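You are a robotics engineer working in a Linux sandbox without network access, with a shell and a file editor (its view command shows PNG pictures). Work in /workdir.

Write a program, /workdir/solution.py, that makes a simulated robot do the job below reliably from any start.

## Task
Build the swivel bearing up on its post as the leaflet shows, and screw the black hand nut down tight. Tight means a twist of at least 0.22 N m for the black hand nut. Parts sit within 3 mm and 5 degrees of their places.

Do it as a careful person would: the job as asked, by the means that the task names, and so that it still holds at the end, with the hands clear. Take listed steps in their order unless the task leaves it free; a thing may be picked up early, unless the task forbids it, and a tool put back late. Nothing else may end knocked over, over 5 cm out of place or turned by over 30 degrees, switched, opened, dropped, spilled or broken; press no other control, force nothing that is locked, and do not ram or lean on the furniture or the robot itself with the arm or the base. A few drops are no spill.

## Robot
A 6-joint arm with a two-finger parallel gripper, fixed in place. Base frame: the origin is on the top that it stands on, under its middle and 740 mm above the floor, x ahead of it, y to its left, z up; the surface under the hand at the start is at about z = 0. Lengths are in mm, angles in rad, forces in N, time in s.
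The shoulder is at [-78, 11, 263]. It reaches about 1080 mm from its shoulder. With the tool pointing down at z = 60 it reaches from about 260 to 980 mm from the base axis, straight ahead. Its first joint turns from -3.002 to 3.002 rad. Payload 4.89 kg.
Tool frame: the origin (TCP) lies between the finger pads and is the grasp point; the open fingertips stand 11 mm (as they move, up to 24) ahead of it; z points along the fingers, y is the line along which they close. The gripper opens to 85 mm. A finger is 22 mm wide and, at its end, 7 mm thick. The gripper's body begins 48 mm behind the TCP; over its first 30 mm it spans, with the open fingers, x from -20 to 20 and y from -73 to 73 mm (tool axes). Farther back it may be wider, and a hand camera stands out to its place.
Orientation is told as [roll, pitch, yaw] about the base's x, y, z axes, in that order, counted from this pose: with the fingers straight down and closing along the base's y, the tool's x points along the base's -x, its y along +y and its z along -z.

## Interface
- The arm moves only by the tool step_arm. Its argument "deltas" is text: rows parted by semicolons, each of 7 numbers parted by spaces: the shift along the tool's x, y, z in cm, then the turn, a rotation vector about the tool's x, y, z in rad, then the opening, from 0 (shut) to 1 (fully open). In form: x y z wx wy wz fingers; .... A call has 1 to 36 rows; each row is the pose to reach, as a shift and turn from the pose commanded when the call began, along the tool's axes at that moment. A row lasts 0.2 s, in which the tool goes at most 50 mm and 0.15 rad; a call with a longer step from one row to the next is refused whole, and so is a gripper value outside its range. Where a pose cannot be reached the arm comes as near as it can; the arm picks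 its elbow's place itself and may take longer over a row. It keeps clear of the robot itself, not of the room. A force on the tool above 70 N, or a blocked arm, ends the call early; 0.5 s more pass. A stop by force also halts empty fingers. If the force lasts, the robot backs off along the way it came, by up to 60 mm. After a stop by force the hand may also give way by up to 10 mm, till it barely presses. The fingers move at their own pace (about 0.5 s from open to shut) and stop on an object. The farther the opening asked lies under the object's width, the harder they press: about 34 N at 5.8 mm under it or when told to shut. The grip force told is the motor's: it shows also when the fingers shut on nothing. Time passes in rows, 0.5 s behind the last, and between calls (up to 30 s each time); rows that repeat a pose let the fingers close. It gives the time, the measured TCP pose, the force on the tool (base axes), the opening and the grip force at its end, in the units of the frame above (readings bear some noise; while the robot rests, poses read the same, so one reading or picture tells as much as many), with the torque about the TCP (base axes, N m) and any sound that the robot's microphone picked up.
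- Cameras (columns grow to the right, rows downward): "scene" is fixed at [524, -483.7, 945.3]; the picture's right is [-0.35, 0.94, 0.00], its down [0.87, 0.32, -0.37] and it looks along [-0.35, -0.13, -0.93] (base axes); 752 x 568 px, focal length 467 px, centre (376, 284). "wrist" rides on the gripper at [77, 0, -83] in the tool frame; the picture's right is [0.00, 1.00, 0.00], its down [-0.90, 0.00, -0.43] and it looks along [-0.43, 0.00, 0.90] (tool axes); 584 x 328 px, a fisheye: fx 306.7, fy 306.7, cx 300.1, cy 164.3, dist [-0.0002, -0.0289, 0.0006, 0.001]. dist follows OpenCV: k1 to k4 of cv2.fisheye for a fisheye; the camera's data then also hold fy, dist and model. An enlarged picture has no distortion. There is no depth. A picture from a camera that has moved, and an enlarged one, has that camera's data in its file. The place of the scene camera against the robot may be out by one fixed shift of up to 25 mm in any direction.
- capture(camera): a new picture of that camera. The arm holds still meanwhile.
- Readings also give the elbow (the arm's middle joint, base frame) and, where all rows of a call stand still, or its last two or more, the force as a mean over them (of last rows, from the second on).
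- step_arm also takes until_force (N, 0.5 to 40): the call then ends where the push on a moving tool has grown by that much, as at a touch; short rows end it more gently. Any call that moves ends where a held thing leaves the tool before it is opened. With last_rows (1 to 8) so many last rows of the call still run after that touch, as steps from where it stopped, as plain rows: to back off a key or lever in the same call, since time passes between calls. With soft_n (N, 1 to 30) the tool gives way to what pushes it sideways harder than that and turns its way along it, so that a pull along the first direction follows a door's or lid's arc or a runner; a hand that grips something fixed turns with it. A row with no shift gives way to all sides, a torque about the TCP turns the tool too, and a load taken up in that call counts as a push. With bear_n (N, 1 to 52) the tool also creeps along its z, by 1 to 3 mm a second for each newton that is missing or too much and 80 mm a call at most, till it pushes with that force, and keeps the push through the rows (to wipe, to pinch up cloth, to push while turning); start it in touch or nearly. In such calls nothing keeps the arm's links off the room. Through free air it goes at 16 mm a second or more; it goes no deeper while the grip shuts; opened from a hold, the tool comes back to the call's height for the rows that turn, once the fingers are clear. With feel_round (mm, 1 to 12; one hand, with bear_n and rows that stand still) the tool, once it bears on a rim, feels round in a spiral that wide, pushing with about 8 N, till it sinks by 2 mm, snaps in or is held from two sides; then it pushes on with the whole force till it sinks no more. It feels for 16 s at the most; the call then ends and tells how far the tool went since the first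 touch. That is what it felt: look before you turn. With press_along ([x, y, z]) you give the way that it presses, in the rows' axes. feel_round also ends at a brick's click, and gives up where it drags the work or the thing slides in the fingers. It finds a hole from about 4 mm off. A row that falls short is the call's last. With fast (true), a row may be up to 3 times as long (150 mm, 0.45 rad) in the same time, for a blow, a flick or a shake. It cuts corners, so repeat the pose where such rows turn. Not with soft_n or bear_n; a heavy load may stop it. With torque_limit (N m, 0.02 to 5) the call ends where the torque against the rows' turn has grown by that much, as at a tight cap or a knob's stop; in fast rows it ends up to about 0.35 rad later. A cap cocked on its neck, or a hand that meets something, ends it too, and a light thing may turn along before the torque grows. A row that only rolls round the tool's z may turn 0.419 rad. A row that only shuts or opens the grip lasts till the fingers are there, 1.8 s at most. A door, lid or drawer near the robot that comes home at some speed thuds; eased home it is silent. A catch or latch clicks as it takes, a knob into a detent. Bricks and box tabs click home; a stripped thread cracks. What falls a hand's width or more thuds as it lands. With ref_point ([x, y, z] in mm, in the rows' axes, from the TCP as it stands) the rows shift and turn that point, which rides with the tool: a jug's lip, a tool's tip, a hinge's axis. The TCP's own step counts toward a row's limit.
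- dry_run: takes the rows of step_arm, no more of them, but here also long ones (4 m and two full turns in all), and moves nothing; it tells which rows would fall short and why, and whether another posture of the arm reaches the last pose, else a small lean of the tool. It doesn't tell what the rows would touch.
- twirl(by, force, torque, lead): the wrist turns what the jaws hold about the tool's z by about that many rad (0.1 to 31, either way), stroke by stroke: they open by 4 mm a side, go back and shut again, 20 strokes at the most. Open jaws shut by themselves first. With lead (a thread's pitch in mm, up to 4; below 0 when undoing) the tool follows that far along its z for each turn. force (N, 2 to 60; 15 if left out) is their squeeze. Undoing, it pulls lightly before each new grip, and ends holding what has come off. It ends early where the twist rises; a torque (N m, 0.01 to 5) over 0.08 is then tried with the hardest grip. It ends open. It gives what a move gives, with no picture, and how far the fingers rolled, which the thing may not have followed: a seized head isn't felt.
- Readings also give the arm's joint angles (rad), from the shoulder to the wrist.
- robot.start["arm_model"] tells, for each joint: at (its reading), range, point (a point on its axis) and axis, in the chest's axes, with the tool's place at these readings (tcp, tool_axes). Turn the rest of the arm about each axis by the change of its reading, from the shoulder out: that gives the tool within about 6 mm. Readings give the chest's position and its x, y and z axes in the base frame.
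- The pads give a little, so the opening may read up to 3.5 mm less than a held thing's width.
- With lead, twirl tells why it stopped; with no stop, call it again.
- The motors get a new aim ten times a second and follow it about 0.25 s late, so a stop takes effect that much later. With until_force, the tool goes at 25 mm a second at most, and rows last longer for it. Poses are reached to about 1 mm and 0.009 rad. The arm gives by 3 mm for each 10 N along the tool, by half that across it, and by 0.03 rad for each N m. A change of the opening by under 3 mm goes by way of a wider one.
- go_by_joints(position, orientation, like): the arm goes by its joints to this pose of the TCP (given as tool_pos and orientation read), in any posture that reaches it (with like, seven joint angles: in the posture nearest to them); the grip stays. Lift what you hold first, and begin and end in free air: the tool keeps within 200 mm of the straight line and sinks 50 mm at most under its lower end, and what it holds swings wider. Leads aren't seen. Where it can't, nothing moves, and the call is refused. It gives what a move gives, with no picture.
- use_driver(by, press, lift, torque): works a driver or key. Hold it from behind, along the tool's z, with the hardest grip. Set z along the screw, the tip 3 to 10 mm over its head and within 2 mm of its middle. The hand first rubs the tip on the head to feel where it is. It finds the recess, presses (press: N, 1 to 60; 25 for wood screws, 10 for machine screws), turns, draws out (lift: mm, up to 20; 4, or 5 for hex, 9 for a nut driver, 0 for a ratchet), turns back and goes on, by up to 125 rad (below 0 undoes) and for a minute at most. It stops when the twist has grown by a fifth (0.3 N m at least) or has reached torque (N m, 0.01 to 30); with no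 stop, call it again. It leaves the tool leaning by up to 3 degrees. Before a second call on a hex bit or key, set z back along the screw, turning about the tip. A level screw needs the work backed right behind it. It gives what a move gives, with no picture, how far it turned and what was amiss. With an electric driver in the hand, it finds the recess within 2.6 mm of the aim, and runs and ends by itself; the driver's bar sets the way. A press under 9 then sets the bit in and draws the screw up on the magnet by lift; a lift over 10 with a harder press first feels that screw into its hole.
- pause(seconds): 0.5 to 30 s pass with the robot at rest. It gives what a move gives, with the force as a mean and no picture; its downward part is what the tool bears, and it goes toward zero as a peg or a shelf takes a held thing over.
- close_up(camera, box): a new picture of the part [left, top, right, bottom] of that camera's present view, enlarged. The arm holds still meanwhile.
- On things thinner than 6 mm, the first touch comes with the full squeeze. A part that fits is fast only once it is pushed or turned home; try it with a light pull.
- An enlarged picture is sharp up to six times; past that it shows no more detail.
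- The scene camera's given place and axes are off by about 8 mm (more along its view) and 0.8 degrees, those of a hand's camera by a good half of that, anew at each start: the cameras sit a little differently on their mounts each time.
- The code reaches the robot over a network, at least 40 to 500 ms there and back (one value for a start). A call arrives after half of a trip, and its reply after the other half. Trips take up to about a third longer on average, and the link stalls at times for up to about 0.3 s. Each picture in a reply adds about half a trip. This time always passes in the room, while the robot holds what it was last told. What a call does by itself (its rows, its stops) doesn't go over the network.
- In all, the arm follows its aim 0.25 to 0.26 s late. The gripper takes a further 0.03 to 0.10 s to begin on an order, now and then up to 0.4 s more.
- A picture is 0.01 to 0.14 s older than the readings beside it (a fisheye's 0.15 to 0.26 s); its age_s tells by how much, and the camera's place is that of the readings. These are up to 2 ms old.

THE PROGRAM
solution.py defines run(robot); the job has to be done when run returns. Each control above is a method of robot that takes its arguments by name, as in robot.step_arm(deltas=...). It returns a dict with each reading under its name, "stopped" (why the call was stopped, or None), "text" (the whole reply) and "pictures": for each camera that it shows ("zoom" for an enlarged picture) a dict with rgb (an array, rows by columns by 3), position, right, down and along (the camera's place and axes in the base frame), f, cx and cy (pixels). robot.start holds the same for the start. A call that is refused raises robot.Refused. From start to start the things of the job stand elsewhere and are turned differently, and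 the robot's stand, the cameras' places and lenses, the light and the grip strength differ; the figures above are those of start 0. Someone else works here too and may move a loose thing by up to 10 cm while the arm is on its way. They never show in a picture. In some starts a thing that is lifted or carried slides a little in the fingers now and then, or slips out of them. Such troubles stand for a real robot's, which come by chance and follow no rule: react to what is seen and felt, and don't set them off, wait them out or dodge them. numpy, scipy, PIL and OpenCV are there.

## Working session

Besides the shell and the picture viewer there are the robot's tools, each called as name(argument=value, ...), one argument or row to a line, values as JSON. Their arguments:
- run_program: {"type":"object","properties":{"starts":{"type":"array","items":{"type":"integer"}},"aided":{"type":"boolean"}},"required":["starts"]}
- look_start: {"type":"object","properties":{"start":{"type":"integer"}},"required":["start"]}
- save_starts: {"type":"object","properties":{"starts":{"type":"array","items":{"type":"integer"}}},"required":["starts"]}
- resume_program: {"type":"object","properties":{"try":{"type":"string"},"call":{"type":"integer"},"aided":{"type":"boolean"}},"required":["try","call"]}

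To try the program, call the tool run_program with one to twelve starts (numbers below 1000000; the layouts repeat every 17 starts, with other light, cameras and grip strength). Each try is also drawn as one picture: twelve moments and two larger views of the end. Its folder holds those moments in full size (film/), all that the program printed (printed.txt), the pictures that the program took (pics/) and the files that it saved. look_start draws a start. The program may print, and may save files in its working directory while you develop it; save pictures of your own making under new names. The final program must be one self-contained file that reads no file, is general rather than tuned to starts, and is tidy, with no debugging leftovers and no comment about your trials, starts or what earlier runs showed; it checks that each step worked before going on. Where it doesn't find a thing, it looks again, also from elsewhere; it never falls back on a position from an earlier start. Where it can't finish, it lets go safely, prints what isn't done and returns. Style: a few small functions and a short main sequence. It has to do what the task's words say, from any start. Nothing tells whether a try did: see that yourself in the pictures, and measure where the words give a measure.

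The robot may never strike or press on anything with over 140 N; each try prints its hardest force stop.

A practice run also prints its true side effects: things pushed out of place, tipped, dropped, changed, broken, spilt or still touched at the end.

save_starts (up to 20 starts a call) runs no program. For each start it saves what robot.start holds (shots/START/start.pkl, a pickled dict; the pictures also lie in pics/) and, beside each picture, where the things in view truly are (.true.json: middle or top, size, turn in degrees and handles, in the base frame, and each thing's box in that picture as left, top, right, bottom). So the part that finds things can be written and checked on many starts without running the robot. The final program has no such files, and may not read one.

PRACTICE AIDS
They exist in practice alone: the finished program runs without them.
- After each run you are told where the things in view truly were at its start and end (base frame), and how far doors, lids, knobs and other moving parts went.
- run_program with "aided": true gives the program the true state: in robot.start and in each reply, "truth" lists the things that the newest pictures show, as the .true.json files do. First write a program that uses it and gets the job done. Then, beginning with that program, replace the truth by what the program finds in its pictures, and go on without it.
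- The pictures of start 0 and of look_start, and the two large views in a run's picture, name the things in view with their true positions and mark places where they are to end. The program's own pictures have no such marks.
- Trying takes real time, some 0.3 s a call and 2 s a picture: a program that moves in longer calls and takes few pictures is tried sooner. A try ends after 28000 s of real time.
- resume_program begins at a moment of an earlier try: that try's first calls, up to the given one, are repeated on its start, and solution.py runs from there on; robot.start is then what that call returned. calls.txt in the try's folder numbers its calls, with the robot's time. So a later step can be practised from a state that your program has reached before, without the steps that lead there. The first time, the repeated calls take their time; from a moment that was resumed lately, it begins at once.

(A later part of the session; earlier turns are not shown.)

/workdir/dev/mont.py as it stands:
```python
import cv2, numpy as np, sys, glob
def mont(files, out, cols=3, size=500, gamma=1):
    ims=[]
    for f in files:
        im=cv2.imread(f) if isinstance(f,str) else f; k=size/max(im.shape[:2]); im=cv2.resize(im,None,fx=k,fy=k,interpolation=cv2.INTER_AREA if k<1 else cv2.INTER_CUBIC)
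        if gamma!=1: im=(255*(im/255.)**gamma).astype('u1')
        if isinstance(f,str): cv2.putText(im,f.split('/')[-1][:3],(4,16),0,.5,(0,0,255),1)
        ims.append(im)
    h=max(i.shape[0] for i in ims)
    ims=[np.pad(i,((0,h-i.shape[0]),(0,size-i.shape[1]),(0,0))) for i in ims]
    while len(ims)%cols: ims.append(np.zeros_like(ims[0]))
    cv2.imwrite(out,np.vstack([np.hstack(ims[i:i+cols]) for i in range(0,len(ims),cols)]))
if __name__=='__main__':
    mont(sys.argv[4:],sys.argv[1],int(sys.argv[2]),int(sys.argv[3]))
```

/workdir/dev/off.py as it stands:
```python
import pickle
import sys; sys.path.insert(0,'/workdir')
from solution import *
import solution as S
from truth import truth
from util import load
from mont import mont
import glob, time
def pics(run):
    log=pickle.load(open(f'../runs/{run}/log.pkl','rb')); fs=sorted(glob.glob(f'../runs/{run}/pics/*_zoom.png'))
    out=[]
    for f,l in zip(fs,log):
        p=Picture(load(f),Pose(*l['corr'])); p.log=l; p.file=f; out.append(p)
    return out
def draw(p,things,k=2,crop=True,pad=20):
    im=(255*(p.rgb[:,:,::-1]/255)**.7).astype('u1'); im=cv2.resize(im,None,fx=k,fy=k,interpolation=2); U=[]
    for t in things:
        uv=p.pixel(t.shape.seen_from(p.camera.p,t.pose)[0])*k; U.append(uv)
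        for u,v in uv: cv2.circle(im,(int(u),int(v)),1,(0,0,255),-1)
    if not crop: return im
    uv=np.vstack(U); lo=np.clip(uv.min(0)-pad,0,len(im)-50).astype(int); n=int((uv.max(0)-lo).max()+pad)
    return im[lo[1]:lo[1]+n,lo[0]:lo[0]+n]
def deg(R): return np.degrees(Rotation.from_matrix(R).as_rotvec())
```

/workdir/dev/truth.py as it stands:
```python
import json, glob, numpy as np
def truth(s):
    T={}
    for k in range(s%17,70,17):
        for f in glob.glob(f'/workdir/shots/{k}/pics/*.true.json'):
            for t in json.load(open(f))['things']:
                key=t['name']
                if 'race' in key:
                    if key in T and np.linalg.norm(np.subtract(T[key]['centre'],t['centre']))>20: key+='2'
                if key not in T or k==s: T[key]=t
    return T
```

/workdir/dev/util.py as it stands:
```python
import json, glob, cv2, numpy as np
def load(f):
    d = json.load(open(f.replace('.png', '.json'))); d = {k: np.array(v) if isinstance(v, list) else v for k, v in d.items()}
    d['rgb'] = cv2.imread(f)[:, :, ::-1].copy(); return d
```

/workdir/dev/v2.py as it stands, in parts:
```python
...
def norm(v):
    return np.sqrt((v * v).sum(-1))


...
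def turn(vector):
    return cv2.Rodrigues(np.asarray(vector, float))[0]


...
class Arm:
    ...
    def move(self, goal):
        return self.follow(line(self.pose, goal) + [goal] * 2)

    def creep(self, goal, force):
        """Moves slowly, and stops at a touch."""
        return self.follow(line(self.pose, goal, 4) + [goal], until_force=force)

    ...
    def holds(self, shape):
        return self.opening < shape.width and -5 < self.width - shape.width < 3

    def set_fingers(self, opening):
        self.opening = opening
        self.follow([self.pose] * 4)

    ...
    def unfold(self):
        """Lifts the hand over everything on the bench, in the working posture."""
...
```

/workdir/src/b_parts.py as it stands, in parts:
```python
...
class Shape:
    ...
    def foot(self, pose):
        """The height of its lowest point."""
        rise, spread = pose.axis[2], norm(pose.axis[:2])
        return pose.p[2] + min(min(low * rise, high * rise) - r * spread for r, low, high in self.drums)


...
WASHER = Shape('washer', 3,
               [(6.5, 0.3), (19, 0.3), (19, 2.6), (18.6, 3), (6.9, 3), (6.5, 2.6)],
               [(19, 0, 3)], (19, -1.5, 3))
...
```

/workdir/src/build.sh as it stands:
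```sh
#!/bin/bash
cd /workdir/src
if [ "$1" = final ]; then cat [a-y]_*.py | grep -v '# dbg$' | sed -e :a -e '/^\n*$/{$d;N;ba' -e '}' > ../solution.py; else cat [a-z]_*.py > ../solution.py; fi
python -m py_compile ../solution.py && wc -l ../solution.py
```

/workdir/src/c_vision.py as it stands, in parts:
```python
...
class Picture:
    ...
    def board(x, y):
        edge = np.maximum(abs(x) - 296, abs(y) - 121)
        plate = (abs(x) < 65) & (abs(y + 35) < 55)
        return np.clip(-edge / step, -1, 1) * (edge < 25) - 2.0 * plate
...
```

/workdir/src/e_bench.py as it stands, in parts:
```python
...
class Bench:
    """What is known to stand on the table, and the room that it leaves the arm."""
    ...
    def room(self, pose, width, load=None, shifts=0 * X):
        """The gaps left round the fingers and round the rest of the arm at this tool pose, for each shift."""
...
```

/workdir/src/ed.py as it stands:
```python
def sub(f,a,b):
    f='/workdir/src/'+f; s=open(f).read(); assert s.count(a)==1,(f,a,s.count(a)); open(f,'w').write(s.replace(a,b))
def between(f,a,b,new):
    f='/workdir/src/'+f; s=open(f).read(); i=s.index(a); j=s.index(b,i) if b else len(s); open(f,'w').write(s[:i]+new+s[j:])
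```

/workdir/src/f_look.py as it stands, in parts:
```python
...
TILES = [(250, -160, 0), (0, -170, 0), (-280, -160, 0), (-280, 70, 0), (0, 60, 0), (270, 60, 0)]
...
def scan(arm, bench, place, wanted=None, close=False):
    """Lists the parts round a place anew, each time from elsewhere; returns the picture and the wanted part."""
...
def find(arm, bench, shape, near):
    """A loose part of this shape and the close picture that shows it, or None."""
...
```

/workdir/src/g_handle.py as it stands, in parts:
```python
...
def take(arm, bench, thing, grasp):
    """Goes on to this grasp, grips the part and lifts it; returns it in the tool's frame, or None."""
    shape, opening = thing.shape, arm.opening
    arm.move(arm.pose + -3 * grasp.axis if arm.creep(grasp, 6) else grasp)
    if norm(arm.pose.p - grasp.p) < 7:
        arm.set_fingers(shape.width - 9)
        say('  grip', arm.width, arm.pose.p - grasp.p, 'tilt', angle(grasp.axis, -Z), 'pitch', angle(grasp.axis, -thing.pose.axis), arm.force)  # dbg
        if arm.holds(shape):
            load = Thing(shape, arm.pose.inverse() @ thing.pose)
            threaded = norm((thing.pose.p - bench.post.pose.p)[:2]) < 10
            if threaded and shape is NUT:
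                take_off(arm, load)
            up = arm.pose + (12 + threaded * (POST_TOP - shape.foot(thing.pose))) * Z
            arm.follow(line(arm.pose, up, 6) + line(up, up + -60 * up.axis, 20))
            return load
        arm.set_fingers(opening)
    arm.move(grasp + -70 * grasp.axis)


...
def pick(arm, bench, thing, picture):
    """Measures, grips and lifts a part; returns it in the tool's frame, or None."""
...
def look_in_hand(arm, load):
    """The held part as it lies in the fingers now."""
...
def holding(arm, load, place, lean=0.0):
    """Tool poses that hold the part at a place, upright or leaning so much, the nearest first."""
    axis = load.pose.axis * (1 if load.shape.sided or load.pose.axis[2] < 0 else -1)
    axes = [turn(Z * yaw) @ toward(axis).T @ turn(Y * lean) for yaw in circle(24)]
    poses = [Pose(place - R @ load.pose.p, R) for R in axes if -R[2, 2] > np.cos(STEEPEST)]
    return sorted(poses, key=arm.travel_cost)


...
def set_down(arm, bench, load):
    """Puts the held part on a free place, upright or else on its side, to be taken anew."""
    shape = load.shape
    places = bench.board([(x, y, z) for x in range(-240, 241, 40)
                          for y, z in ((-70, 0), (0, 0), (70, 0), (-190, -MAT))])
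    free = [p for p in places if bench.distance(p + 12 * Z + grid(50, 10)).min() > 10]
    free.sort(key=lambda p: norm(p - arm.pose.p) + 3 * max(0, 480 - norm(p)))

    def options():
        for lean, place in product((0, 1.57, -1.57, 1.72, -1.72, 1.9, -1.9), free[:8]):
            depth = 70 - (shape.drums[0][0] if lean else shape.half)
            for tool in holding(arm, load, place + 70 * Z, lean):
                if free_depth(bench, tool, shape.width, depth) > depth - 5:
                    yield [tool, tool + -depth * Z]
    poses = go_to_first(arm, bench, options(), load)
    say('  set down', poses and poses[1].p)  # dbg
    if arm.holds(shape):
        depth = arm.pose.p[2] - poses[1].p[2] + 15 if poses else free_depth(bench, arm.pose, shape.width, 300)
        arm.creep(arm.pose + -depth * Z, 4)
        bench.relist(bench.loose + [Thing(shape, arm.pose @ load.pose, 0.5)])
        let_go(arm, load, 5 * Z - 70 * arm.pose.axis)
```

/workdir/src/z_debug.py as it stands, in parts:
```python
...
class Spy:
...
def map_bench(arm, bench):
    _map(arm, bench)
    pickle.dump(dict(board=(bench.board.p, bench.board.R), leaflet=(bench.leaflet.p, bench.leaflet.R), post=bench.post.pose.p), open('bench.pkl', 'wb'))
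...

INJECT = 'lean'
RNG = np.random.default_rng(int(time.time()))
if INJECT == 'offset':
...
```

run_program(
  starts=[1,4,8,13],
  aided=true,
)

```text
start 1: the program ran to its end; ended at 1164 s after 393 calls; force stops 0; side effects: none; picture: runs/044_start1/film.png
truly, at the start (base frame, mm): steel bearing race middle [779.0, -195.0, 12.0], turned 68.0 degrees; brass ball cage middle [362.0, -385.0, 16.0], turned -4.0 degrees; steel bearing race middle [443.0, -380.0, 15.0], turned -119.0 degrees; white lower bush middle [334.0, -316.0, 21.0], turned -115.0 degrees; brown swivel hub middle [584.0, -205.0, 39.0], turned 19.0 degrees; blue upper bush middle [620.0, -349.0, 23.0], turned -142.0 degrees; wide top washer middle [690.0, -345.0, 22.0], turned 0.0 degrees; black hand nut middle [256.0, -406.0, 19.0], turned -120.0 degrees; swivel post middle [470.0, -260.0, 79.0], turned -180.0 degrees; swivel job board middle [470.0, -295.0, 13.0], turned -180.0 degrees; swivel leaflet middle [552.0, -550.0, 133.0], turned -180.0 degrees
truly, at the end (base frame, mm): steel bearing race middle [470.0, -260.0, 45.0], turned 46.0 degrees; brass ball cage middle [470.0, -260.0, 53.0], turned -14.0 degrees; steel bearing race middle [470.0, -260.0, 62.0], turned -143.0 degrees; white lower bush middle [470.0, -260.0, 76.0], turned -94.0 degrees; brown swivel hub middle [470.0, -260.0, 98.0], turned 5.0 degrees; blue upper bush middle [470.0, -260.0, 122.0], turned 59.0 degrees; wide top washer middle [470.0, -259.0, 135.0], turned -7.0 degrees; black hand nut middle [470.0, -260.0, 145.0], turned -108.0 degrees; swivel post middle [470.0, -260.0, 79.0], turned -180.0 degrees; swivel job board middle [470.0, -295.0, 13.0], turned 180.0 degrees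; swivel leaflet middle [552.0, -550.0, 133.0], turned -180.0 degrees
The steel race slipped from the fingers.
The brass ball cage slipped from the fingers.
The steel race slipped from the fingers.
The blue upper bush slipped from the fingers.
The nut stopped at a twist of 0.60 N m.
The bearing is built and the nut is tight.
cpu 405 calls 393 pics 82 t 1163.6

start 4: the program ran to its end; ended at 1509 s after 539 calls; force stops 1, the hardest at 70 N; side effects: none; picture: runs/044_start4/film.png
truly, at the start (base frame, mm): steel bearing race middle [681.0, -57.0, 11.0], turned -167.0 degrees; brass ball cage middle [209.0, -291.0, 16.0], turned -87.0 degrees; steel bearing race middle [773.0, -132.0, 14.0], turned 138.0 degrees; white lower bush middle [390.0, -53.0, 16.0], turned 136.0 degrees; brown swivel hub middle [820.0, -290.0, 21.0], turned 90.0 degrees; blue upper bush middle [529.0, -285.0, 23.0], turned 99.0 degrees; wide top washer middle [690.0, -245.0, 22.0], turned 0.0 degrees; black hand nut middle [275.0, -202.0, 19.0], turned -10.0 degrees; swivel leaflet middle [516.0, -472.0, 133.0], turned -178.0 degrees; swivel job board middle [470.0, -195.0, 13.0], turned 180.0 degrees; swivel post middle [470.0, -160.0, 79.0], turned 180.0 degrees
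truly, at the end (base frame, mm): steel bearing race middle [470.0, -160.0, 62.0], turned -105.0 degrees; brass ball cage middle [470.0, -160.0, 54.0], turned -45.0 degrees; steel bearing race middle [470.0, -160.0, 45.0], turned 120.0 degrees; brown swivel hub middle [471.0, -160.0, 98.0], turned -30.0 degrees; blue upper bush middle [470.0, -160.0, 122.0], turned 109.0 degrees; wide top washer middle [517.0, -86.0, 13.0], turned -30.0 degrees; black hand nut middle [275.0, -202.0, 19.0], turned -10.0 degrees; swivel post middle [470.0, -160.0, 79.0], turned 180.0 degrees; swivel job board middle [470.0, -195.0, 13.0], turned 180.0 degrees; swivel leaflet middle [516.0, -472.0, 133.0], turned -178.0 degrees
The steel race slipped from the fingers.
The steel race was not gripped; looking again.
The steel race slipped from the fingers.
The brass ball cage slipped from the fingers.
The steel race slipped from the fingers.
The white lower bush was not gripped; looking again.
The white lower bush slipped from the fingers.
The washer slipped from the fingers.
The washer was not gripped; looking again.
The washer was not gripped; looking again.
The washer was not gripped; looking again.
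The washer was not gripped; looking again.
The washer was not gripped; looking again.
The washer was not gripped; looking again.
The washer was not gripped; looking again.
The washer was not gripped; looking again.
The washer was not gripped; looking again.
The washer was not gripped; looking again.
The washer was not gripped; looking again.
The washer was not gripped; looking again.
The washer was not gripped; looking again.
The washer was not gripped; looking again.
Stopped: the washer could not be put in its place. Not done: washer, black hand nut
cpu 681 calls 539 pics 98 t 1508.7

start 8: the program ran to its end; ended at 1357 s after 412 calls; force stops 0; side effects: none; picture: runs/044_start8/film.png
truly, at the start (base frame, mm): steel bearing race middle [551.0, 23.0, 4.0], turned 120.0 degrees; brass ball cage middle [326.0, -103.0, 16.0], turned -22.0 degrees; steel bearing race middle [755.0, -194.0, 15.0], turned -112.0 degrees; white lower bush middle [489.0, -62.0, 18.0], turned 103.0 degrees; brown swivel hub middle [523.0, -271.0, 39.0], turned -69.0 degrees; blue upper bush middle [402.0, -310.0, 23.0], turned 143.0 degrees; wide top washer middle [690.0, -245.0, 22.0], turned 0.0 degrees; black hand nut middle [278.0, -259.0, 19.0], turned -61.0 degrees; swivel post middle [470.0, -160.0, 79.0], turned 180.0 degrees; swivel job board middle [470.0, -195.0, 13.0], turned 180.0 degrees; swivel leaflet middle [406.0, -483.0, 133.0], turned -180.0 degrees
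truly, at the end (base frame, mm): steel bearing race middle [470.0, -160.0, 62.0], turned 119.0 degrees; brass ball cage middle [470.0, -160.0, 53.0], turned -41.0 degrees; steel bearing race middle [469.0, -160.0, 45.0], turned -92.0 degrees; white lower bush middle [470.0, -160.0, 76.0], turned 70.0 degrees; brown swivel hub middle [470.0, -160.0, 98.0], turned -61.0 degrees; blue upper bush middle [469.0, -160.0, 122.0], turned -176.0 degrees; wide top washer middle [469.0, -160.0, 135.0], turned -15.0 degrees; black hand nut middle [470.0, -160.0, 145.0], turned -40.0 degrees; swivel post middle [470.0, -160.0, 79.0], turned 179.0 degrees; swivel job board middle [470.0, -195.0, 13.0], turned 180.0 degrees; swivel leaflet middle [406.0, -483.0, 133.0], turned -180.0 degrees
The steel race slipped from the fingers.
The brass ball cage slipped from the fingers.
The steel race slipped from the fingers.
The blue upper bush slipped from the fingers.
Setting the blue upper bush down for a better grip.
Setting the blue upper bush down for a better grip.
Setting the blue upper bush down for a better grip.
Setting the blue upper bush down for a better grip.
The nut stopped at a twist of 0.57 N m.
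The bearing is built and the nut is tight.
cpu 406 calls 412 pics 75 t 1356.6

start 13: the program ran to its end; ended at 1076 s after 378 calls; force stops 0; side effects: none; picture: runs/044_start13/film.png
truly, at the start (base frame, mm): steel bearing race middle [741.0, -64.0, 13.0], turned -29.0 degrees; brass ball cage middle [332.0, -323.0, 15.0], turned 178.0 degrees; steel bearing race middle [577.0, 6.0, 4.0], turned 137.0 degrees; white lower bush middle [332.0, -63.0, 19.0], turned 52.0 degrees; brown swivel hub middle [491.0, -36.0, 28.0], turned 156.0 degrees; blue upper bush middle [212.0, -313.0, 23.0], turned 131.0 degrees; wide top washer middle [690.0, -245.0, 22.0], turned 0.0 degrees; black hand nut middle [466.0, -275.0, 19.0], turned -166.0 degrees; swivel post middle [470.0, -160.0, 79.0], turned 180.0 degrees; swivel job board middle [470.0, -195.0, 13.0], turned 180.0 degrees
truly, at the end (base frame, mm): steel bearing race middle [470.0, -160.0, 45.0], turned -25.0 degrees; brass ball cage middle [470.0, -160.0, 53.0], turned -173.0 degrees; steel bearing race middle [470.0, -160.0, 62.0], turned 146.0 degrees; white lower bush middle [470.0, -160.0, 76.0], turned 14.0 degrees; brown swivel hub middle [471.0, -160.0, 98.0], turned 133.0 degrees; blue upper bush middle [470.0, -160.0, 122.0], turned -45.0 degrees; wide top washer middle [470.0, -161.0, 135.0], turned -5.0 degrees; black hand nut middle [470.0, -160.0, 145.0], turned -172.0 degrees; swivel post middle [470.0, -160.0, 79.0], turned 180.0 degrees; swivel job board middle [470.0, -195.0, 13.0], turned 180.0 degrees; swivel leaflet middle [492.0, -477.0, 133.0], turned -178.0 degrees
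The steel race was not gripped; looking again.
The steel race slipped from the fingers.
The brass ball cage slipped from the fingers.
The steel race slipped from the fingers.
The blue upper bush slipped from the fingers.
The nut stopped at a twist of 0.60 N m.
The bearing is built and the nut is tight.
cpu 341 calls 378 pics 69 t 1075.3
```

```bash
cd /workdir/runs/044_start4; grep -n -E "limit" -B8 -A6 notes.txt | cut -c1-200; echo ......; grep -n "DROP washer" -A40 notes.txt | cut -c1-200
```

```text
106-83 washer 0.74 [516.4 -87.0 12.5] lean 1 err [-1.6 -1.0 -0.5] true lean 0
107-84   near 0.68 [516.8 -86.8 12.5] lean 2 err [-1.2 -0.8 -0.5] true lean 0 vs 0.68 [-0.09 0.35 -0.90] 0.0
108-84   grip 29.20 [0.1 0.5 3.0] tilt 0.00 pitch 0.03 [-1.2 0.7 7.2]
109-85 washer 0.75 [517.3 -86.2 12.5] lean 1 err [-0.67 -0.24 -0.50] true lean 0
110-86   near 0.71 [517.1 -86.6 12.5] lean 1 err [-0.95 -0.59 -0.50] true lean 0 vs 0.71 [-0.07 0.27 -0.72] 0.0
111-86   grip 30.40 [0.3 -0.3 3.0] tilt 0.00 pitch 0.02 [-2.0 0.4 8.0]
112-87 washer 0.75 [519.9 -85.6 12.5] lean 2 err [-1.1 -0.6 -0.5] true lean 0
113-88   near 0.76 [520.0 -85.7 12.5] lean 1 err [-0.96 -0.70 -0.50] true lean 0 vs 0.76 [0.2 -0.9 -1.8] 0.0
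114:88   stop stopped in row 1: the force on the tool passed its limit at 70 N (the  [519.8 -79.5 37.1] [0.6 -0.1 4.1] 29.50
115-88   grip 29.50 [1.6 -0.6 2.8] tilt 0.00 pitch 0.02 [0.6 -0.1 4.1]
116-89 washer 0.61 [516.0 -86.9 12.5] lean 1 err [-0.99 -0.86 -0.50] true lean 0
117-90   near 0.70 [515.8 -86.2 12.5] lean 1 err [-1.2 -0.2 -0.5] true lean 0 vs 0.70 [0.13 -0.44 -0.95] 0.0
118-90   grip 29.50 [0.3 0.0 2.9] tilt 0.00 pitch 0.01 [-0.5 1.2 9.6]
119-91 washer 0.73 [515.3 -87.0 12.5] lean 1 err [-1.7 -1.0 -0.5] true lean 0
120-92   near 0.65 [515.8 -86.8 12.5] lean 2 err [-1.2 -0.8 -0.5] true lean 0 vs 0.65 [-0.08 0.34 -0.87] 0.0
......
84:66   DROP washer [494.0 -138.8 261.5]
85-67   on post None
86-68   on post None
87-69   on post None
88-71 washer 0.75 [518.8 -84.8 12.5] lean 2 err [-1.2 -0.8 -0.5] true lean 0
89-72   near 0.78 [519.0 -84.7 12.5] lean 1 err [-0.96 -0.72 -0.50] true lean 0 vs 0.78 [0.3 -1.0 -2.3] 0.0
90-72   grip 29.50 [0.6 -0.6 3.1] tilt 0.00 pitch 0.01 [1.2 -0.1 5.7]
91-73 washer 0.65 [517.7 -85.8 12.5] lean 1 err [-1.3 -0.8 -0.5] true lean 0
92-74   near 0.72 [517.4 -84.9 12.5] lean 1 err [-1.6 0.1 -0.5] true lean 0 vs 0.72 [0.2 -0.5 -1.2] 0.0
93-74   grip 29.10 [0.2 -0.1 3.1] tilt 0.00 pitch 0.02 [0.2 0.3 9.8]
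94-75 washer 0.75 [517.1 -86.0 12.5] lean 1 err [-1.9 -1.0 -0.5] true lean 0
95-76   near 0.71 [517.9 -86.0 12.5] lean 1 err [-1.1 -1.0 -0.5] true lean 0 vs 0.71 [-0.1 0.6 -1.5] 0.0
96-76   grip 29.60 [0.9 0.5 3.2] tilt 0.00 pitch 0.02 [0.1 0.0 8.3]
97-77 washer 0.76 [517.6 -85.9 12.5] lean 2 err [-0.44 0.08 -0.50] true lean 0
98-78   near 0.72 [517.6 -86.1 12.5] lean 2 err [-0.44 -0.15 -0.50] true lean 0 vs 0.72 [-0.05 0.16 -0.42] 0.0
99-78   grip 29.30 [1.1 -0.0 3.1] tilt 0.00 pitch 0.03 [-1.4 1.0 7.6]
100-79 washer 0.74 [517.5 -86.0 12.5] lean 2 err [-0.53 0.03 -0.50] true lean 0
101-80   near 0.76 [517.5 -85.9 12.5] lean 1 err [-0.50 0.12 -0.50] true lean 0 vs 0.76 [0.2 -0.6 -1.4] 0.0
102-80   grip 29.40 [0.4 -0.1 3.1] tilt 0.00 pitch 0.02 [-0.4 0.9 9.5]
103-81 washer 0.61 [517.7 -86.7 12.5] lean 1 err [-1.3 -0.7 -0.5] true lean 0
104-82   near 0.71 [517.4 -86.0 12.5] lean 1 err [-1.6 0.0 -0.5] true lean 0 vs 0.71 [0.1 -0.5 -1.1] 0.0
105-82   grip 29.40 [0.0 0.1 3.0] tilt 0.00 pitch 0.01 [0.8 1.3 8.4]
106-83 washer 0.74 [516.4 -87.0 12.5] lean 1 err [-1.6 -1.0 -0.5] true lean 0
107-84   near 0.68 [516.8 -86.8 12.5] lean 2 err [-1.2 -0.8 -0.5] true lean 0 vs 0.68 [-0.09 0.35 -0.90] 0.0
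108-84   grip 29.20 [0.1 0.5 3.0] tilt 0.00 pitch 0.03 [-1.2 0.7 7.2]
109-85 washer 0.75 [517.3 -86.2 12.5] lean 1 err [-0.67 -0.24 -0.50] true lean 0
110-86   near 0.71 [517.1 -86.6 12.5] lean 1 err [-0.95 -0.59 -0.50] true lean 0 vs 0.71 [-0.07 0.27 -0.72] 0.0
111-86   grip 30.40 [0.3 -0.3 3.0] tilt 0.00 pitch 0.02 [-2.0 0.4 8.0]
112-87 washer 0.75 [519.9 -85.6 12.5] lean 2 err [-1.1 -0.6 -0.5] true lean 0
113-88   near 0.76 [520.0 -85.7 12.5] lean 1 err [-0.96 -0.70 -0.50] true lean 0 vs 0.76 [0.2 -0.9 -1.8] 0.0
114-88   stop stopped in row 1: the force on the tool passed its limit at 70 N (the  [519.8 -79.5 37.1] [0.6 -0.1 4.1] 29.50
115-88   grip 29.50 [1.6 -0.6 2.8] tilt 0.00 pitch 0.02 [0.6 -0.1 4.1]
116-89 washer 0.61 [516.0 -86.9 12.5] lean 1 err [-0.99 -0.86 -0.50] true lean 0
117-90   near 0.70 [515.8 -86.2 12.5] lean 1 err [-1.2 -0.2 -0.5] true lean 0 vs 0.70 [0.13 -0.44 -0.95] 0.0
118-90   grip 29.50 [0.3 0.0 2.9] tilt 0.00 pitch 0.01 [-0.5 1.2 9.6]
119-91 washer 0.73 [515.3 -87.0 12.5] lean 1 err [-1.7 -1.0 -0.5] true lean 0
120-92   near 0.65 [515.8 -86.8 12.5] lean 2 err [-1.2 -0.8 -0.5] true lean 0 vs 0.65 [-0.08 0.34 -0.87] 0.0
121-92   grip 29.40 [1.5 -1.4 3.3] tilt 0.00 pitch 0.03 [-1.4 0.6 8.7]
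122-93 washer 0.76 [516.0 -86.5 12.5] lean 1 err [-0.95 -0.45 -0.50] true lean 0
123-94   near 0.71 [516.0 -86.8 12.5] lean 2 err [-1.0 -0.8 -0.5] true lean 0 vs 0.71 [-0.06 0.21 -0.55] 0.0
124-94   grip 29.60 [0.4 -0.0 2.9] tilt 0.00 pitch 0.03 [0.6 0.4 8.4]
```

```bash
cd /workdir/runs/044_start8; grep -n "DROP blue" -A50 notes.txt | cut -c1-200
```

```text
61:49   DROP blue upper bush [474.1 -190.0 265.4]
62-50   on post None
63-51   on post None
64-52   on post None
65-54 blue upper bush 0.46 [500.4 -363.3 12.0] lean 175 err [-0.6 -2.3 0.0] true lean 180
66-55   near 0.60 [500.4 -362.3 12.0] lean 179 err [-0.6 -1.3 0.0] true lean 180 vs 0.60 [0.03 -0.14 -0.19] 0.0
67-55   grip 41.70 [0.64 -0.13 -0.78] tilt 0.20 pitch 2.95 [1.00 0.10 0.80]
68-55   set down None
69-56 blue upper bush 0.73 [500.2 -350.5 12.0] lean 180 err [0.2 -1.5 0.0] true lean 180
70-57   near 0.63 [500.1 -350.1 12.0] lean 180 err [0.1 -1.1 0.0] true lean 180 vs 0.63 [0.7 -1.2 -2.2] 0.0
71-57   grip 42.30 [-0.49 -0.12 0.52] tilt 0.20 pitch 2.95 [-0.9 0.5 3.0]
72-57   set down None
73-58 blue upper bush 0.54 [493.8 -343.6 12.0] lean 179 err [-0.2 -1.6 0.0] true lean 180
74-59   near 0.60 [494.1 -343.0 12.0] lean 180 err [0.11 -0.97 0.00] true lean 180 vs 0.60 [0.14 -0.56 -0.87] 0.0
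75-59   grip 40.50 [-0.28 0.89 -0.58] tilt 0.20 pitch 2.95 [-0.3 0.3 1.1]
76-59   set down None
77-60 blue upper bush 0.64 [490.9 -337.1 18.3] lean 161 err [-0.1 -1.1 0.3] true lean 160
78-61   near 0.58 [491.1 -336.6 18.3] lean 160 err [0.09 -0.57 0.34] true lean 160 vs 0.58 [-0.22 -0.52 -0.71] 0.0
79-62   near 0.64 [490.9 -336.8 18.4] lean 160 err [-0.11 -0.81 0.38] true lean 160 vs 0.64 [-0.14 -0.21 -0.98] 0.0
80-62   grip 40.40 [-0.25 0.33 0.07] tilt 0.65 pitch 2.16 [0.50 -0.10 0.40]
81-62   set down [623.5 -133.2 38.0]
82-62   stop stopped in row 15: the force on the tool changed by as much as was ask [625.0 -134.8 43.1] [-0.10 -0.20 0.70] 40.40
83-63   not there blue upper bush [631.5 -128.7 30.1] 0.20
84-64 blue upper bush 0.58 [622.6 -132.2 28.6] lean 66 err [-0.4 -1.2 0.6] true lean 66
85-65   near 0.61 [623.0 -131.7 28.7] lean 66 err [0.01 -0.66 0.66] true lean 66 vs 0.61 [-0.57 -0.72 -0.62] 0.0
86-65   grip 41.70 [-0.50 -0.56 -0.47] tilt 0.77 pitch 0.39 [-0.30 -0.50 0.00]
87-66   hand 0.81 [469.8 -160.9 177.3] lean 0 err [-0.23 -0.88 -0.74] true lean 0 vs 1.00 [0.1 1.0 1.1] 0.4
88-66   slid [-0.2 -0.1 4.5] [-0.12 -0.22 -0.52]
89-67   on post 0.70 [0.35 -0.22 0.14] 0.12
90-68 washer 0.75 [690.0 -246.2 21.5] lean 2 err [0.0 -1.2 -0.5] true lean 0
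91-69   near 0.77 [690.0 -246.2 21.5] lean 1 err [0.0 -1.2 -0.5] true lean 0 vs 0.77 [-0.0 -0.5 -1.1] 0.0
92-69   grip 38.00 [0.46 0.03 0.34] tilt 0.00 pitch 0.01 [-0.90 0.00 0.40]
93-70   hand 0.73 [470.9 -163.4 170.1] lean 2 err [-0.1 -1.4 -0.9] true lean 2 vs 1.00 [-0.90 0.40 0.05] 2.0
94-70   slid [1.1 0.7 4.1] [1.1 0.7 0.2]
95-71   on post 0.83 [0.96 -0.01 0.31] 1.22
96-72 black hand nut 0.72 [277.8 -260.6 19.0] lean 1 err [-0.2 -1.6 0.0] true lean 0
97-73   ring 0.92 8.12
98-73   near 0.74 [277.8 -260.5 19.0] lean 1 err [-0.2 -1.5 0.0] true lean 0 vs 0.74 [0.07 0.06 0.21] 0.0
99-73   grip 38.80 [0.30 0.39 0.34] tilt 0.00 pitch 0.02 [-0.80 0.10 0.70]
100-74   hand 0.71 [469.6 -159.0 174.2] lean 1 err [0.6 -2.0 -0.8] true lean 2 vs 1.00 [-0.65 0.79 0.57] 0.9
101-74   stop stopped in row 5: the force on the tool changed by as much as was aske [469.9 -161.4 171.7] [0.40 -0.20 1.00] 38.80
102-74   stop stopped in row 5: it sank and bears again, or is held from two sides;  [469.9 -161.4 171.7] [-1.4 -0.6 0.8] 38.80
103-74   nut felt [0.9 -1.0 8.0] [-1.4 -0.6 0.8]
104-74    rolled 17.10 6 None [0.00 0.01 0.01]
105-74   twirl 0.00 5.42 [0.00 0.10 -0.60]
106-74    rolled 15.71 6 None [-0.03 0.02 0.02]
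107-74   twirl 0.00 3.13 [1.00 -0.30 -0.20]
108-74    rolled 4.71 4 it turns too hard, or the strokes slip, at about 0.57 N m [0.01 -0.02 -0.01]
109-74   stop it turns too hard, or the strokes slip, at about 0.57 N m [470.3 -159.2 166.8] [-0.40 -0.10 0.20] 60.00
110-74   twirl 0.57 3.11 [-0.40 -0.10 0.20]
111-75   on post 0.76 [-0.02 0.00 -0.54] 0.28
```

```bash
cd /workdir/runs/044_start4; ls pics | sed -n '72,78p'; cd /workdir/dev; python - <<'E'
from off import *
P=pics('044_start4')
ims=[]
for i in (70,71,73,85,87,88):
    p=P[i]; im=(255*(p.rgb[:,:,::-1]/255)**.7).astype('u1'); ims.append(cv2.resize(im,(450,450))); print(i,p.log['tool'][0].round(1),p.log['tool'][1][:,1].round(2),p.log['width'])
cv2.imwrite('m.png',np.vstack([np.hstack(ims[:3]),np.hstack(ims[3:])]))
E
```

```text
198_zoom.png
202_zoom.json
202_zoom.png
205_zoom.json
205_zoom.png
215_zoom.json
215_zoom.png
70 [493.6 -45.1 212. ] [ 0.87  0.5  -0.  ] 29.3
71 [517.1 -78.1 105.6] [ 0.97  0.26 -0.  ] 56.6
73 [515.8 -79.3 105.2] [0.97 0.26 0.  ] 56.6
85 [515.1 -79.1 105.6] [-0.97 -0.26  0.  ] 56.5
87 [520.1 -77.4 103.1] [0.96 0.26 0.  ] 56.4
88 [ 523.1 -195.4  189.1] [ 0.44 -0.76 -0.48] 56.3
```

View /workdir/dev/m.png

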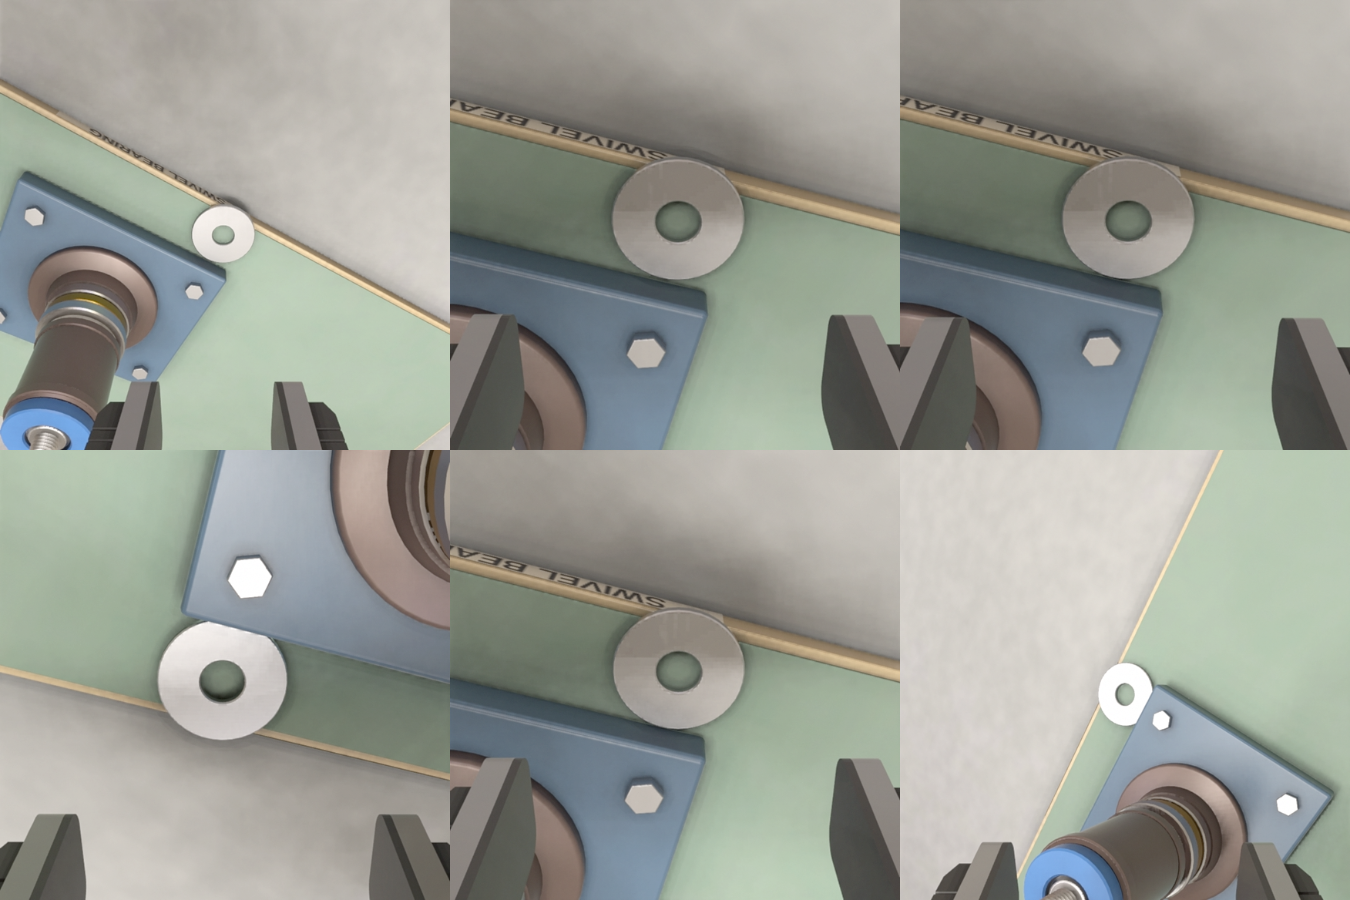

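```bash
cd /workdir/runs; for d in 0[234]*; do [ -f $d/notes.txt ] && awk -v d=$d '/^[0-9]+ washer /{w=1} /^[0-9]+ (black|steel|brass|white|brown|blue)/{w=0} w&&/ near /{n=$0} w&&/ grip /{ if (n !~ / 21\.5\]/) print d, substr(n,1,60), "|", $0}' $d/notes.txt; done | grep -v 044_start4 | cut -c1-200 | head -50
```

```text
024_start34 37   near 0.77 [244.2 -731.3 19.9] lean 0 err [0.2 0.7 -2.1] | 37   grip 36.30 [-0.5 -1.2 -0.9] tilt 0.00 pitch 0.01 [-0.10 -0.60 0.60]
024_start37 39   near 0.77 [690.8 -295.7 19.5] lean 1 err [0.8 -0.7 -2.5 | 39   grip 37.50 [0.11 0.01 0.09] tilt 0.00 pitch 0.01 [0.30 0.00 0.70]
024_start39 46   near 0.78 [591.0 -295.4 19.7] lean 1 err [1.0 -0.4 -2.3 | 46   grip 36.30 [0.51 0.03 0.86] tilt 0.00 pitch 0.02 [-2.5 2.4 0.9]
024_start41 41   near 0.77 [639.4 -195.4 21.3] lean 1 err [-0.64 -0.45 - | 41   grip 36.50 [1.0 0.6 -0.4] tilt 0.00 pitch 0.01 [-0.30 0.00 0.30]
024_start42 39   near 0.77 [689.7 -243.5 21.1] lean 0 err [-0.3 1.5 -0.9 | 39   grip 38.00 [-0.41 -0.49 -0.27] tilt 0.00 pitch 0.00 [1.9 -2.6 0.8]
024_start43 38   near 0.77 [639.5 -194.1 20.8] lean 1 err [-0.5 0.9 -1.2 | 38   grip 36.60 [-0.23 0.44 0.64] tilt 0.00 pitch 0.02 [0.10 0.60 0.10]
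026_start45 37   near 0.79 [640.1 -195.2 18.8] lean 1 err [0.1 -0.2 -3.2 | 37   grip 36.30 [0.59 -0.05 0.25] tilt 0.00 pitch 0.02 [0.40 -0.40 0.00]
026_start46 43   near 0.76 [688.5 -295.9 20.0] lean 1 err [-1.5 -0.9 -2. | 43   grip 37.70 [0.8 1.6 -0.1] tilt 0.00 pitch 0.01 [-0.40 0.30 0.90]
027_start47 55   near 0.77 [688.9 -244.8 19.9] lean 1 err [-1.1 0.2 -2.1 | 55   grip 38.00 [-0.04 -0.93 0.61] tilt 0.00 pitch 0.02 [-0.3 0.1 1.6]
027_start48 47   near 0.74 [689.6 -343.6 20.1] lean 1 err [-0.4 1.4 -1.9 | 47   grip 37.70 [-0.10 0.04 0.30] tilt 0.00 pitch 0.01 [-0.20 -0.20 0.30]
027_start48 57   near 0.77 [460.5 -442.4 1.5] lean 0 err [-0.5 1.6 -0.5] | 57   grip 29.70 [0.3 0.9 1.9] tilt 0.00 pitch 0.01 [-1.2 -0.1 6.7]
027_start49 58   near 0.75 [690.6 -244.0 21.0] lean 1 err [0.6 1.0 -1.0] | 58   grip 36.70 [-1.9 -0.1 1.6] tilt 0.00 pitch 0.01 [-0.2 -0.4 2.5]
028_start55 59   near 0.73 [579.4 -181.6 12.5] lean 1 err [-0.65 0.43 -0 | 59   grip 36.70 [-0.25 0.17 -0.16] tilt 0.00 pitch 0.01 [0.00 0.60 0.60]
043_start1 71   near 0.75 [417.6 -318.8 23.1] lean 38 err [-0.44 0.16 0 | 71   grip 37.80 [1.0 -2.2 2.2] tilt 0.67 pitch 0.00 [2.8 -1.1 9.9]
043_start13 65   near 0.69 [432.6 -129.2 28.7] lean 11 err [-0.4 0.8 -1. | 65   grip 36.80 [0.35 0.07 0.46] tilt 0.39 pitch 0.20 [0.80 0.70 -0.30]
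043_start8 59   near 0.71 [425.4 -134.8 28.3] lean 9 err [0.4 -1.8 -0.7 | 59   grip 37.60 [0.2 1.1 -0.5] tilt 0.36 pitch 0.20 [-0.8 -0.3 1.1]
```

```bash
cd /workdir/src && python - <<'E'
from ed import *
sub('g_handle.py', '''    if norm(arm.pose.p - grasp.p) < 7:
        arm.set_fingers(shape.width - 9)
''', '''    if norm(arm.pose.p - grasp.p) < 7:
        if shape is WASHER and bench.room(grasp, shape.width)[0] < 2:  # so thin that the tips must touch the ground
            arm.set_fingers(shape.width + 6)
            arm.creep(arm.pose + 4 * grasp.axis, 2)
        arm.set_fingers(shape.width - 9)
''')
sub('g_handle.py', '''        for lean, place in product((0, 1.57, -1.57, 1.72, -1.72, 1.9, -1.9), free[:8]):
            depth = 70 - (shape.drums[0][0] if lean else shape.half)
            for tool in holding(arm, load, place + 70 * Z, lean):
''', '''        for lean, place in product((0, 1.57, -1.57, 1.72, -1.72, 1.9, -1.9, np.pi), free[:8]):
            for tool in holding(arm, load, place + 70 * Z, lean):
                depth = shape.foot(tool @ load.pose) - place[2]
''')
sub('g_handle.py', 'on a free place, upright or else on its side, to be taken anew', 'on a free place, as near upright as can be, to be taken anew')
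s=open('z_debug.py').read().replace("INJECT = 'lean'\nRNG","INJECT = 'washer'\nRNG")
s+='''

if INJECT == 'washer':
    def run(robot):
        arm, bench = Arm(Spy(robot)), Bench()
        arm.unfold(); map_bench(arm, bench)
        for place in bench.board(TILES): scan(arm, bench, place)
        near = bench.post.pose.p; ok = []
        for k in range(7):
            load = pick(arm, bench, *find(arm, bench, WASHER, near))
            if load: arm.move(arm.pose + turn(Z * RNG.uniform(0, 6.3)) @ X * 90 + 60 * Z); load = look_in_hand(arm, load)
            ok.append(bool(load and arm.holds(WASHER)))
            if load: set_down(arm, bench, load)
            near = arm.pose.p
        print(ok)
'''
open('z_debug.py','w').write(s)
E
./build.sh
```

```text
1454 ../solution.py
```

run_program(
  starts=[4,7,11],
  aided=true,
)

```text
start 4: the program ran to its end; ended at 509 s after 183 calls; force stops 0; side effects: none; picture: runs/045_start4/film.png
truly, at the start (base frame, mm): steel bearing race middle [681.0, -57.0, 11.0], turned -167.0 degrees; brass ball cage middle [209.0, -291.0, 16.0], turned -87.0 degrees; steel bearing race middle [773.0, -132.0, 14.0], turned 138.0 degrees; white lower bush middle [390.0, -53.0, 16.0], turned 136.0 degrees; brown swivel hub middle [820.0, -290.0, 21.0], turned 90.0 degrees; blue upper bush middle [529.0, -285.0, 23.0], turned 99.0 degrees; wide top washer middle [690.0, -245.0, 22.0], turned 0.0 degrees; black hand nut middle [275.0, -202.0, 19.0], turned -10.0 degrees; swivel leaflet middle [516.0, -472.0, 133.0], turned -178.0 degrees; swivel job board middle [470.0, -195.0, 13.0], turned 180.0 degrees; swivel post middle [470.0, -160.0, 79.0], turned 180.0 degrees
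truly, at the end (base frame, mm): steel bearing race middle [681.0, -57.0, 11.0], turned -167.0 degrees; steel bearing race middle [773.0, -132.0, 14.0], turned 138.0 degrees; white lower bush middle [390.0, -53.0, 16.0], turned 136.0 degrees; brown swivel hub middle [820.0, -290.0, 21.0], turned 90.0 degrees; blue upper bush middle [529.0, -285.0, 23.0], turned 99.0 degrees; wide top washer middle [592.0, -8.0, 2.0], turned 33.0 degrees; black hand nut middle [275.0, -202.0, 19.0], turned -10.0 degrees; swivel post middle [470.0, -160.0, 79.0], turned 180.0 degrees; swivel job board middle [470.0, -195.0, 13.0], turned 180.0 degrees
[True, True, True, True, True, True, True]

start 7: the program ran to its end; ended at 512 s after 183 calls; force stops 0; side effects: none; picture: runs/045_start7/film.png
truly, at the start (base frame, mm): steel bearing race middle [415.0, 16.0, 4.0], turned 46.0 degrees; brass ball cage middle [245.0, -18.0, 15.0], turned 173.0 degrees; steel bearing race middle [481.0, -244.0, 15.0], turned -160.0 degrees; white lower bush middle [264.0, -204.0, 21.0], turned -119.0 degrees; brown swivel hub middle [647.0, -110.0, 39.0], turned 155.0 degrees; blue upper bush middle [157.0, -239.0, 23.0], turned -145.0 degrees; wide top washer middle [640.0, -195.0, 22.0], turned 0.0 degrees; black hand nut middle [375.0, -209.0, 19.0], turned -165.0 degrees; swivel post middle [420.0, -110.0, 79.0], turned -180.0 degrees; swivel job board middle [420.0, -145.0, 13.0], turned -180.0 degrees; swivel leaflet middle [489.0, -399.0, 133.0], turned -178.0 degrees
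truly, at the end (base frame, mm): steel bearing race middle [415.0, 16.0, 4.0], turned 46.0 degrees; brass ball cage middle [245.0, -18.0, 15.0], turned 173.0 degrees; white lower bush middle [264.0, -204.0, 21.0], turned -119.0 degrees; brown swivel hub middle [647.0, -110.0, 39.0], turned 155.0 degrees; blue upper bush middle [157.0, -239.0, 23.0], turned -145.0 degrees; wide top washer middle [661.0, 47.0, 2.0], turned -4.0 degrees; swivel post middle [420.0, -110.0, 79.0], turned -180.0 degrees; swivel job board middle [420.0, -145.0, 13.0], turned 180.0 degrees
[True, True, True, True, True, True, True]

start 11: the program crashed; ended at 460 s after 160 calls; force stops 1, the hardest at 70 N; side effects: none; picture: runs/045_start11/film.png
truly, at the start (base frame, mm): steel bearing race middle [543.0, -255.0, 15.0], turned 86.0 degrees; brass ball cage middle [134.0, -268.0, 16.0], turned 53.0 degrees; steel bearing race middle [547.0, -174.0, 15.0], turned 113.0 degrees; white lower bush middle [411.0, -235.0, 21.0], turned 154.0 degrees; brown swivel hub middle [626.0, 8.0, 28.0], turned 30.0 degrees; blue upper bush middle [341.0, 13.0, 12.0], turned -26.0 degrees; wide top washer middle [640.0, -195.0, 22.0], turned 0.0 degrees; black hand nut middle [304.0, -275.0, 17.0], turned -87.0 degrees; swivel leaflet middle [460.0, -414.0, 133.0], turned 179.0 degrees; swivel job board middle [420.0, -145.0, 13.0], turned 180.0 degrees; swivel post middle [420.0, -110.0, 79.0], turned 180.0 degrees
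truly, at the end (base frame, mm): steel bearing race middle [543.0, -255.0, 15.0], turned 86.0 degrees; steel bearing race middle [547.0, -174.0, 15.0], turned 113.0 degrees; white lower bush middle [411.0, -235.0, 21.0], turned 154.0 degrees; brown swivel hub middle [626.0, 8.0, 28.0], turned 30.0 degrees; blue upper bush middle [341.0, 13.0, 12.0], turned -26.0 degrees; wide top washer middle [533.0, 100.0, 2.0], turned 15.0 degrees; black hand nut middle [304.0, -275.0, 17.0], turned -87.0 degrees; swivel post middle [420.0, -110.0, 79.0], turned 180.0 degrees; swivel job board middle [420.0, -145.0, 13.0], turned -180.0 degrees
Traceback (most recent call last):
  File "solution.py", line 1449, in run
    load = pick(arm, bench, *find(arm, bench, WASHER, near))
TypeError: Value after * must be an iterable, not NoneType
```

```bash
cd /workdir/runs; grep -E "grip|stop" 045_start4/notes.txt | cut -c1-170 | head -14; echo; cut -c1-170 045_start11/notes.txt
```

```text
13   grip 37.80 [-0.19 0.18 -0.36] tilt 0.00 pitch 0.01 [0.30 0.10 0.00]
14   stop stopped in row 19: the force on the tool changed by as much as was ask [588.3 -6.7 23.6] [0.40 0.60 0.10] 37.80
16   stop stopped in row 3: the force on the tool changed by as much as was aske [588.0 -6.8 21.8] [0.60 0.60 0.20] 44.90
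16   grip 38.20 [0.34 -0.00 -0.46] tilt 0.00 pitch 0.01 [-1.0 0.7 2.9]
17   stop stopped in row 20: the force on the tool changed by as much as was ask [591.8 -5.8 23.0] [0.20 0.60 0.60] 38.20
19   stop stopped in row 3: the force on the tool changed by as much as was aske [591.7 -5.7 22.2] [-0.4 -0.5 1.3] 44.80
19   grip 37.00 [1.1 0.7 -0.1] tilt 0.00 pitch 0.02 [-0.2 0.4 3.1]
20   stop stopped in row 20: the force on the tool changed by as much as was ask [589.7 -6.3 23.1] [-0.80 -0.80 0.30] 37.00
22   stop stopped in row 3: the force on the tool changed by as much as was aske [588.6 -7.4 22.1] [0.10 -0.30 0.60] 44.00
22   grip 37.60 [0.11 -0.52 -0.36] tilt 0.00 pitch 0.01 [-0.7 -0.4 3.2]
23   stop stopped in row 20: the force on the tool changed by as much as was ask [551.4 -6.7 22.9] [0.50 0.00 -0.70] 37.60
25   stop stopped in row 2: the force on the tool changed by as much as was aske [551.4 -5.9 21.9] [1.4 0.1 -0.1] 44.20
25   grip 37.60 [-0.02 0.39 -0.26] tilt 0.00 pitch 0.02 [-0.6 -0.2 3.3]
26   stop stopped in row 19: the force on the tool changed by as much as was ask [549.9 -8.0 23.0] [0.10 0.10 1.00] 37.60

5 POST 0.72 [418.9 -110.0 79.0] [2.1 -2.6 0.3] [0.26 0.22 -0.41]
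13   near 0.76 [639.2 -194.8 21.5] lean 1 err [-0.82 0.23 -0.50] true lean 0 vs 0.76 [-0.12 -0.03 -0.28] 0.0
13   grip 36.20 [0.32 -0.13 -0.26] tilt 0.00 pitch 0.01 [0.10 -0.60 -0.80]
14   hand 0.67 [593.9 -114.6 150.8] lean 2 err [-2.1 0.4 -2.2] true lean 1 vs 1.00 [1.7 -0.2 2.2] 2.0
14   set down [580.6 -75.3 33.3]
14   stop stopped in row 19: the force on the tool changed by as much as was ask [581.4 -76.4 34.6] [0.40 -0.30 0.80] 36.20
16   near 0.76 [582.0 -76.4 12.5] lean 1 err [-0.97 0.58 -0.50] true lean 0 vs 0.76 [-0.7 -0.2 -1.5] 0.0
16   stop stopped in row 2: the force on the tool changed by as much as was aske [581.9 -75.9 33.0] [0.10 0.30 1.00] 44.40
16   grip 37.40 [-0.03 0.12 -0.46] tilt 0.00 pitch 0.01 [0.5 -1.0 1.5]
17   hand 0.70 [663.1 -40.4 141.4] lean 1 err [-1.9 0.6 -1.6] true lean 0 vs 1.00 [1.1 -0.5 1.2] 1.6
17   set down [540.8 44.0 24.0]
17   stop stopped in row 20: the force on the tool changed by as much as was ask [541.0 42.8 23.2] [-0.90 0.70 0.20] 37.40
19   near 0.68 [540.7 43.9 1.5] lean 2 err [-0.26 0.94 -0.50] true lean 0 vs 0.68 [-0.36 -0.09 -0.79] 0.0
19   stop stopped in row 3: the force on the tool changed by as much as was aske [541.2 43.8 22.1] [0.20 -0.20 0.20] 44.80
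19   grip 37.90 [0.06 0.06 -0.26] tilt 0.00 pitch 0.03 [-1.1 -0.5 3.1]
20   hand 0.69 [572.0 -37.6 131.4] lean 0 err [-2.0 0.4 -1.6] true lean 0 vs 1.00 [1.6 -0.2 1.3] 1.7
20   set down [580.7 -76.1 35.3]
20   stop stopped in row 20: the force on the tool changed by as much as was ask [582.5 -77.7 33.9] [0.1 -0.8 1.3] 37.90
22   near 0.77 [581.2 -77.6 12.5] lean 1 err [-0.77 0.37 -0.50] true lean 0 vs 0.77 [1.0 0.2 -2.2] 0.0
22   stop stopped in row 2: the force on the tool changed by as much as was aske [581.5 -77.6 33.0] [0.20 -0.30 0.60] 43.60
22   grip 37.80 [0.47 0.13 -0.46] tilt 0.00 pitch 0.01 [-0.7 0.6 3.1]
23   hand 0.78 [670.3 -90.5 142.8] lean 0 err [-0.7 0.5 -1.2] true lean 0 vs 1.00 [-0.6 -0.3 1.3] 0.9
23   set down [499.5 44.4 24.0]
23   stop stopped in row 20: the force on the tool changed by as much as was ask [499.5 42.2 22.9] [-0.2 -0.3 1.1] 36.90
25   near 0.77 [499.0 43.5 1.5] lean 0 err [-0.96 0.47 -0.50] true lean 0 vs 0.77 [1.2 -0.1 -2.6] 0.0
25   stop stopped in row 3: the force on the tool changed by as much as was aske [499.8 44.0 22.0] [-0.6 0.3 1.5] 43.90
25   grip 36.70 [0.66 0.73 -0.36] tilt 0.00 pitch 0.00 [-0.4 0.2 3.1]
26   hand 0.75 [587.8 43.5 131.2] lean 0 err [-0.2 0.5 -1.8] true lean 0 vs 1.00 [-0.4 -1.1 1.5] 0.2
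26   set down [499.8 44.3 24.4]
26   stop stopped in row 20: the force on the tool passed its limit at 70 N (the [501.2 43.8 23.0] [-0.70 -0.10 0.90] 36.70
28   near 0.76 [500.7 43.9 1.5] lean 1 err [-0.35 -0.12 -0.50] true lean 0 vs 0.76 [-1.0 0.0 -2.3] 0.0
28   stop stopped in row 3: the force on the tool changed by as much as was aske [500.8 44.2 21.9] [-0.50 -0.40 0.20] 43.60
28   grip 36.70 [0.45 0.32 -0.26] tilt 0.00 pitch 0.01 [-1.3 -0.1 3.3]
29   hand 0.71 [528.9 101.0 113.0] lean 0 err [-2.1 -0.0 -1.0] true lean 0 vs 1.00 [0.5 -0.8 1.3] 1.0
29   set down None
29   SOUND heard: thud
29   not there washer [529.0 101.0 112.9] 0.50
```

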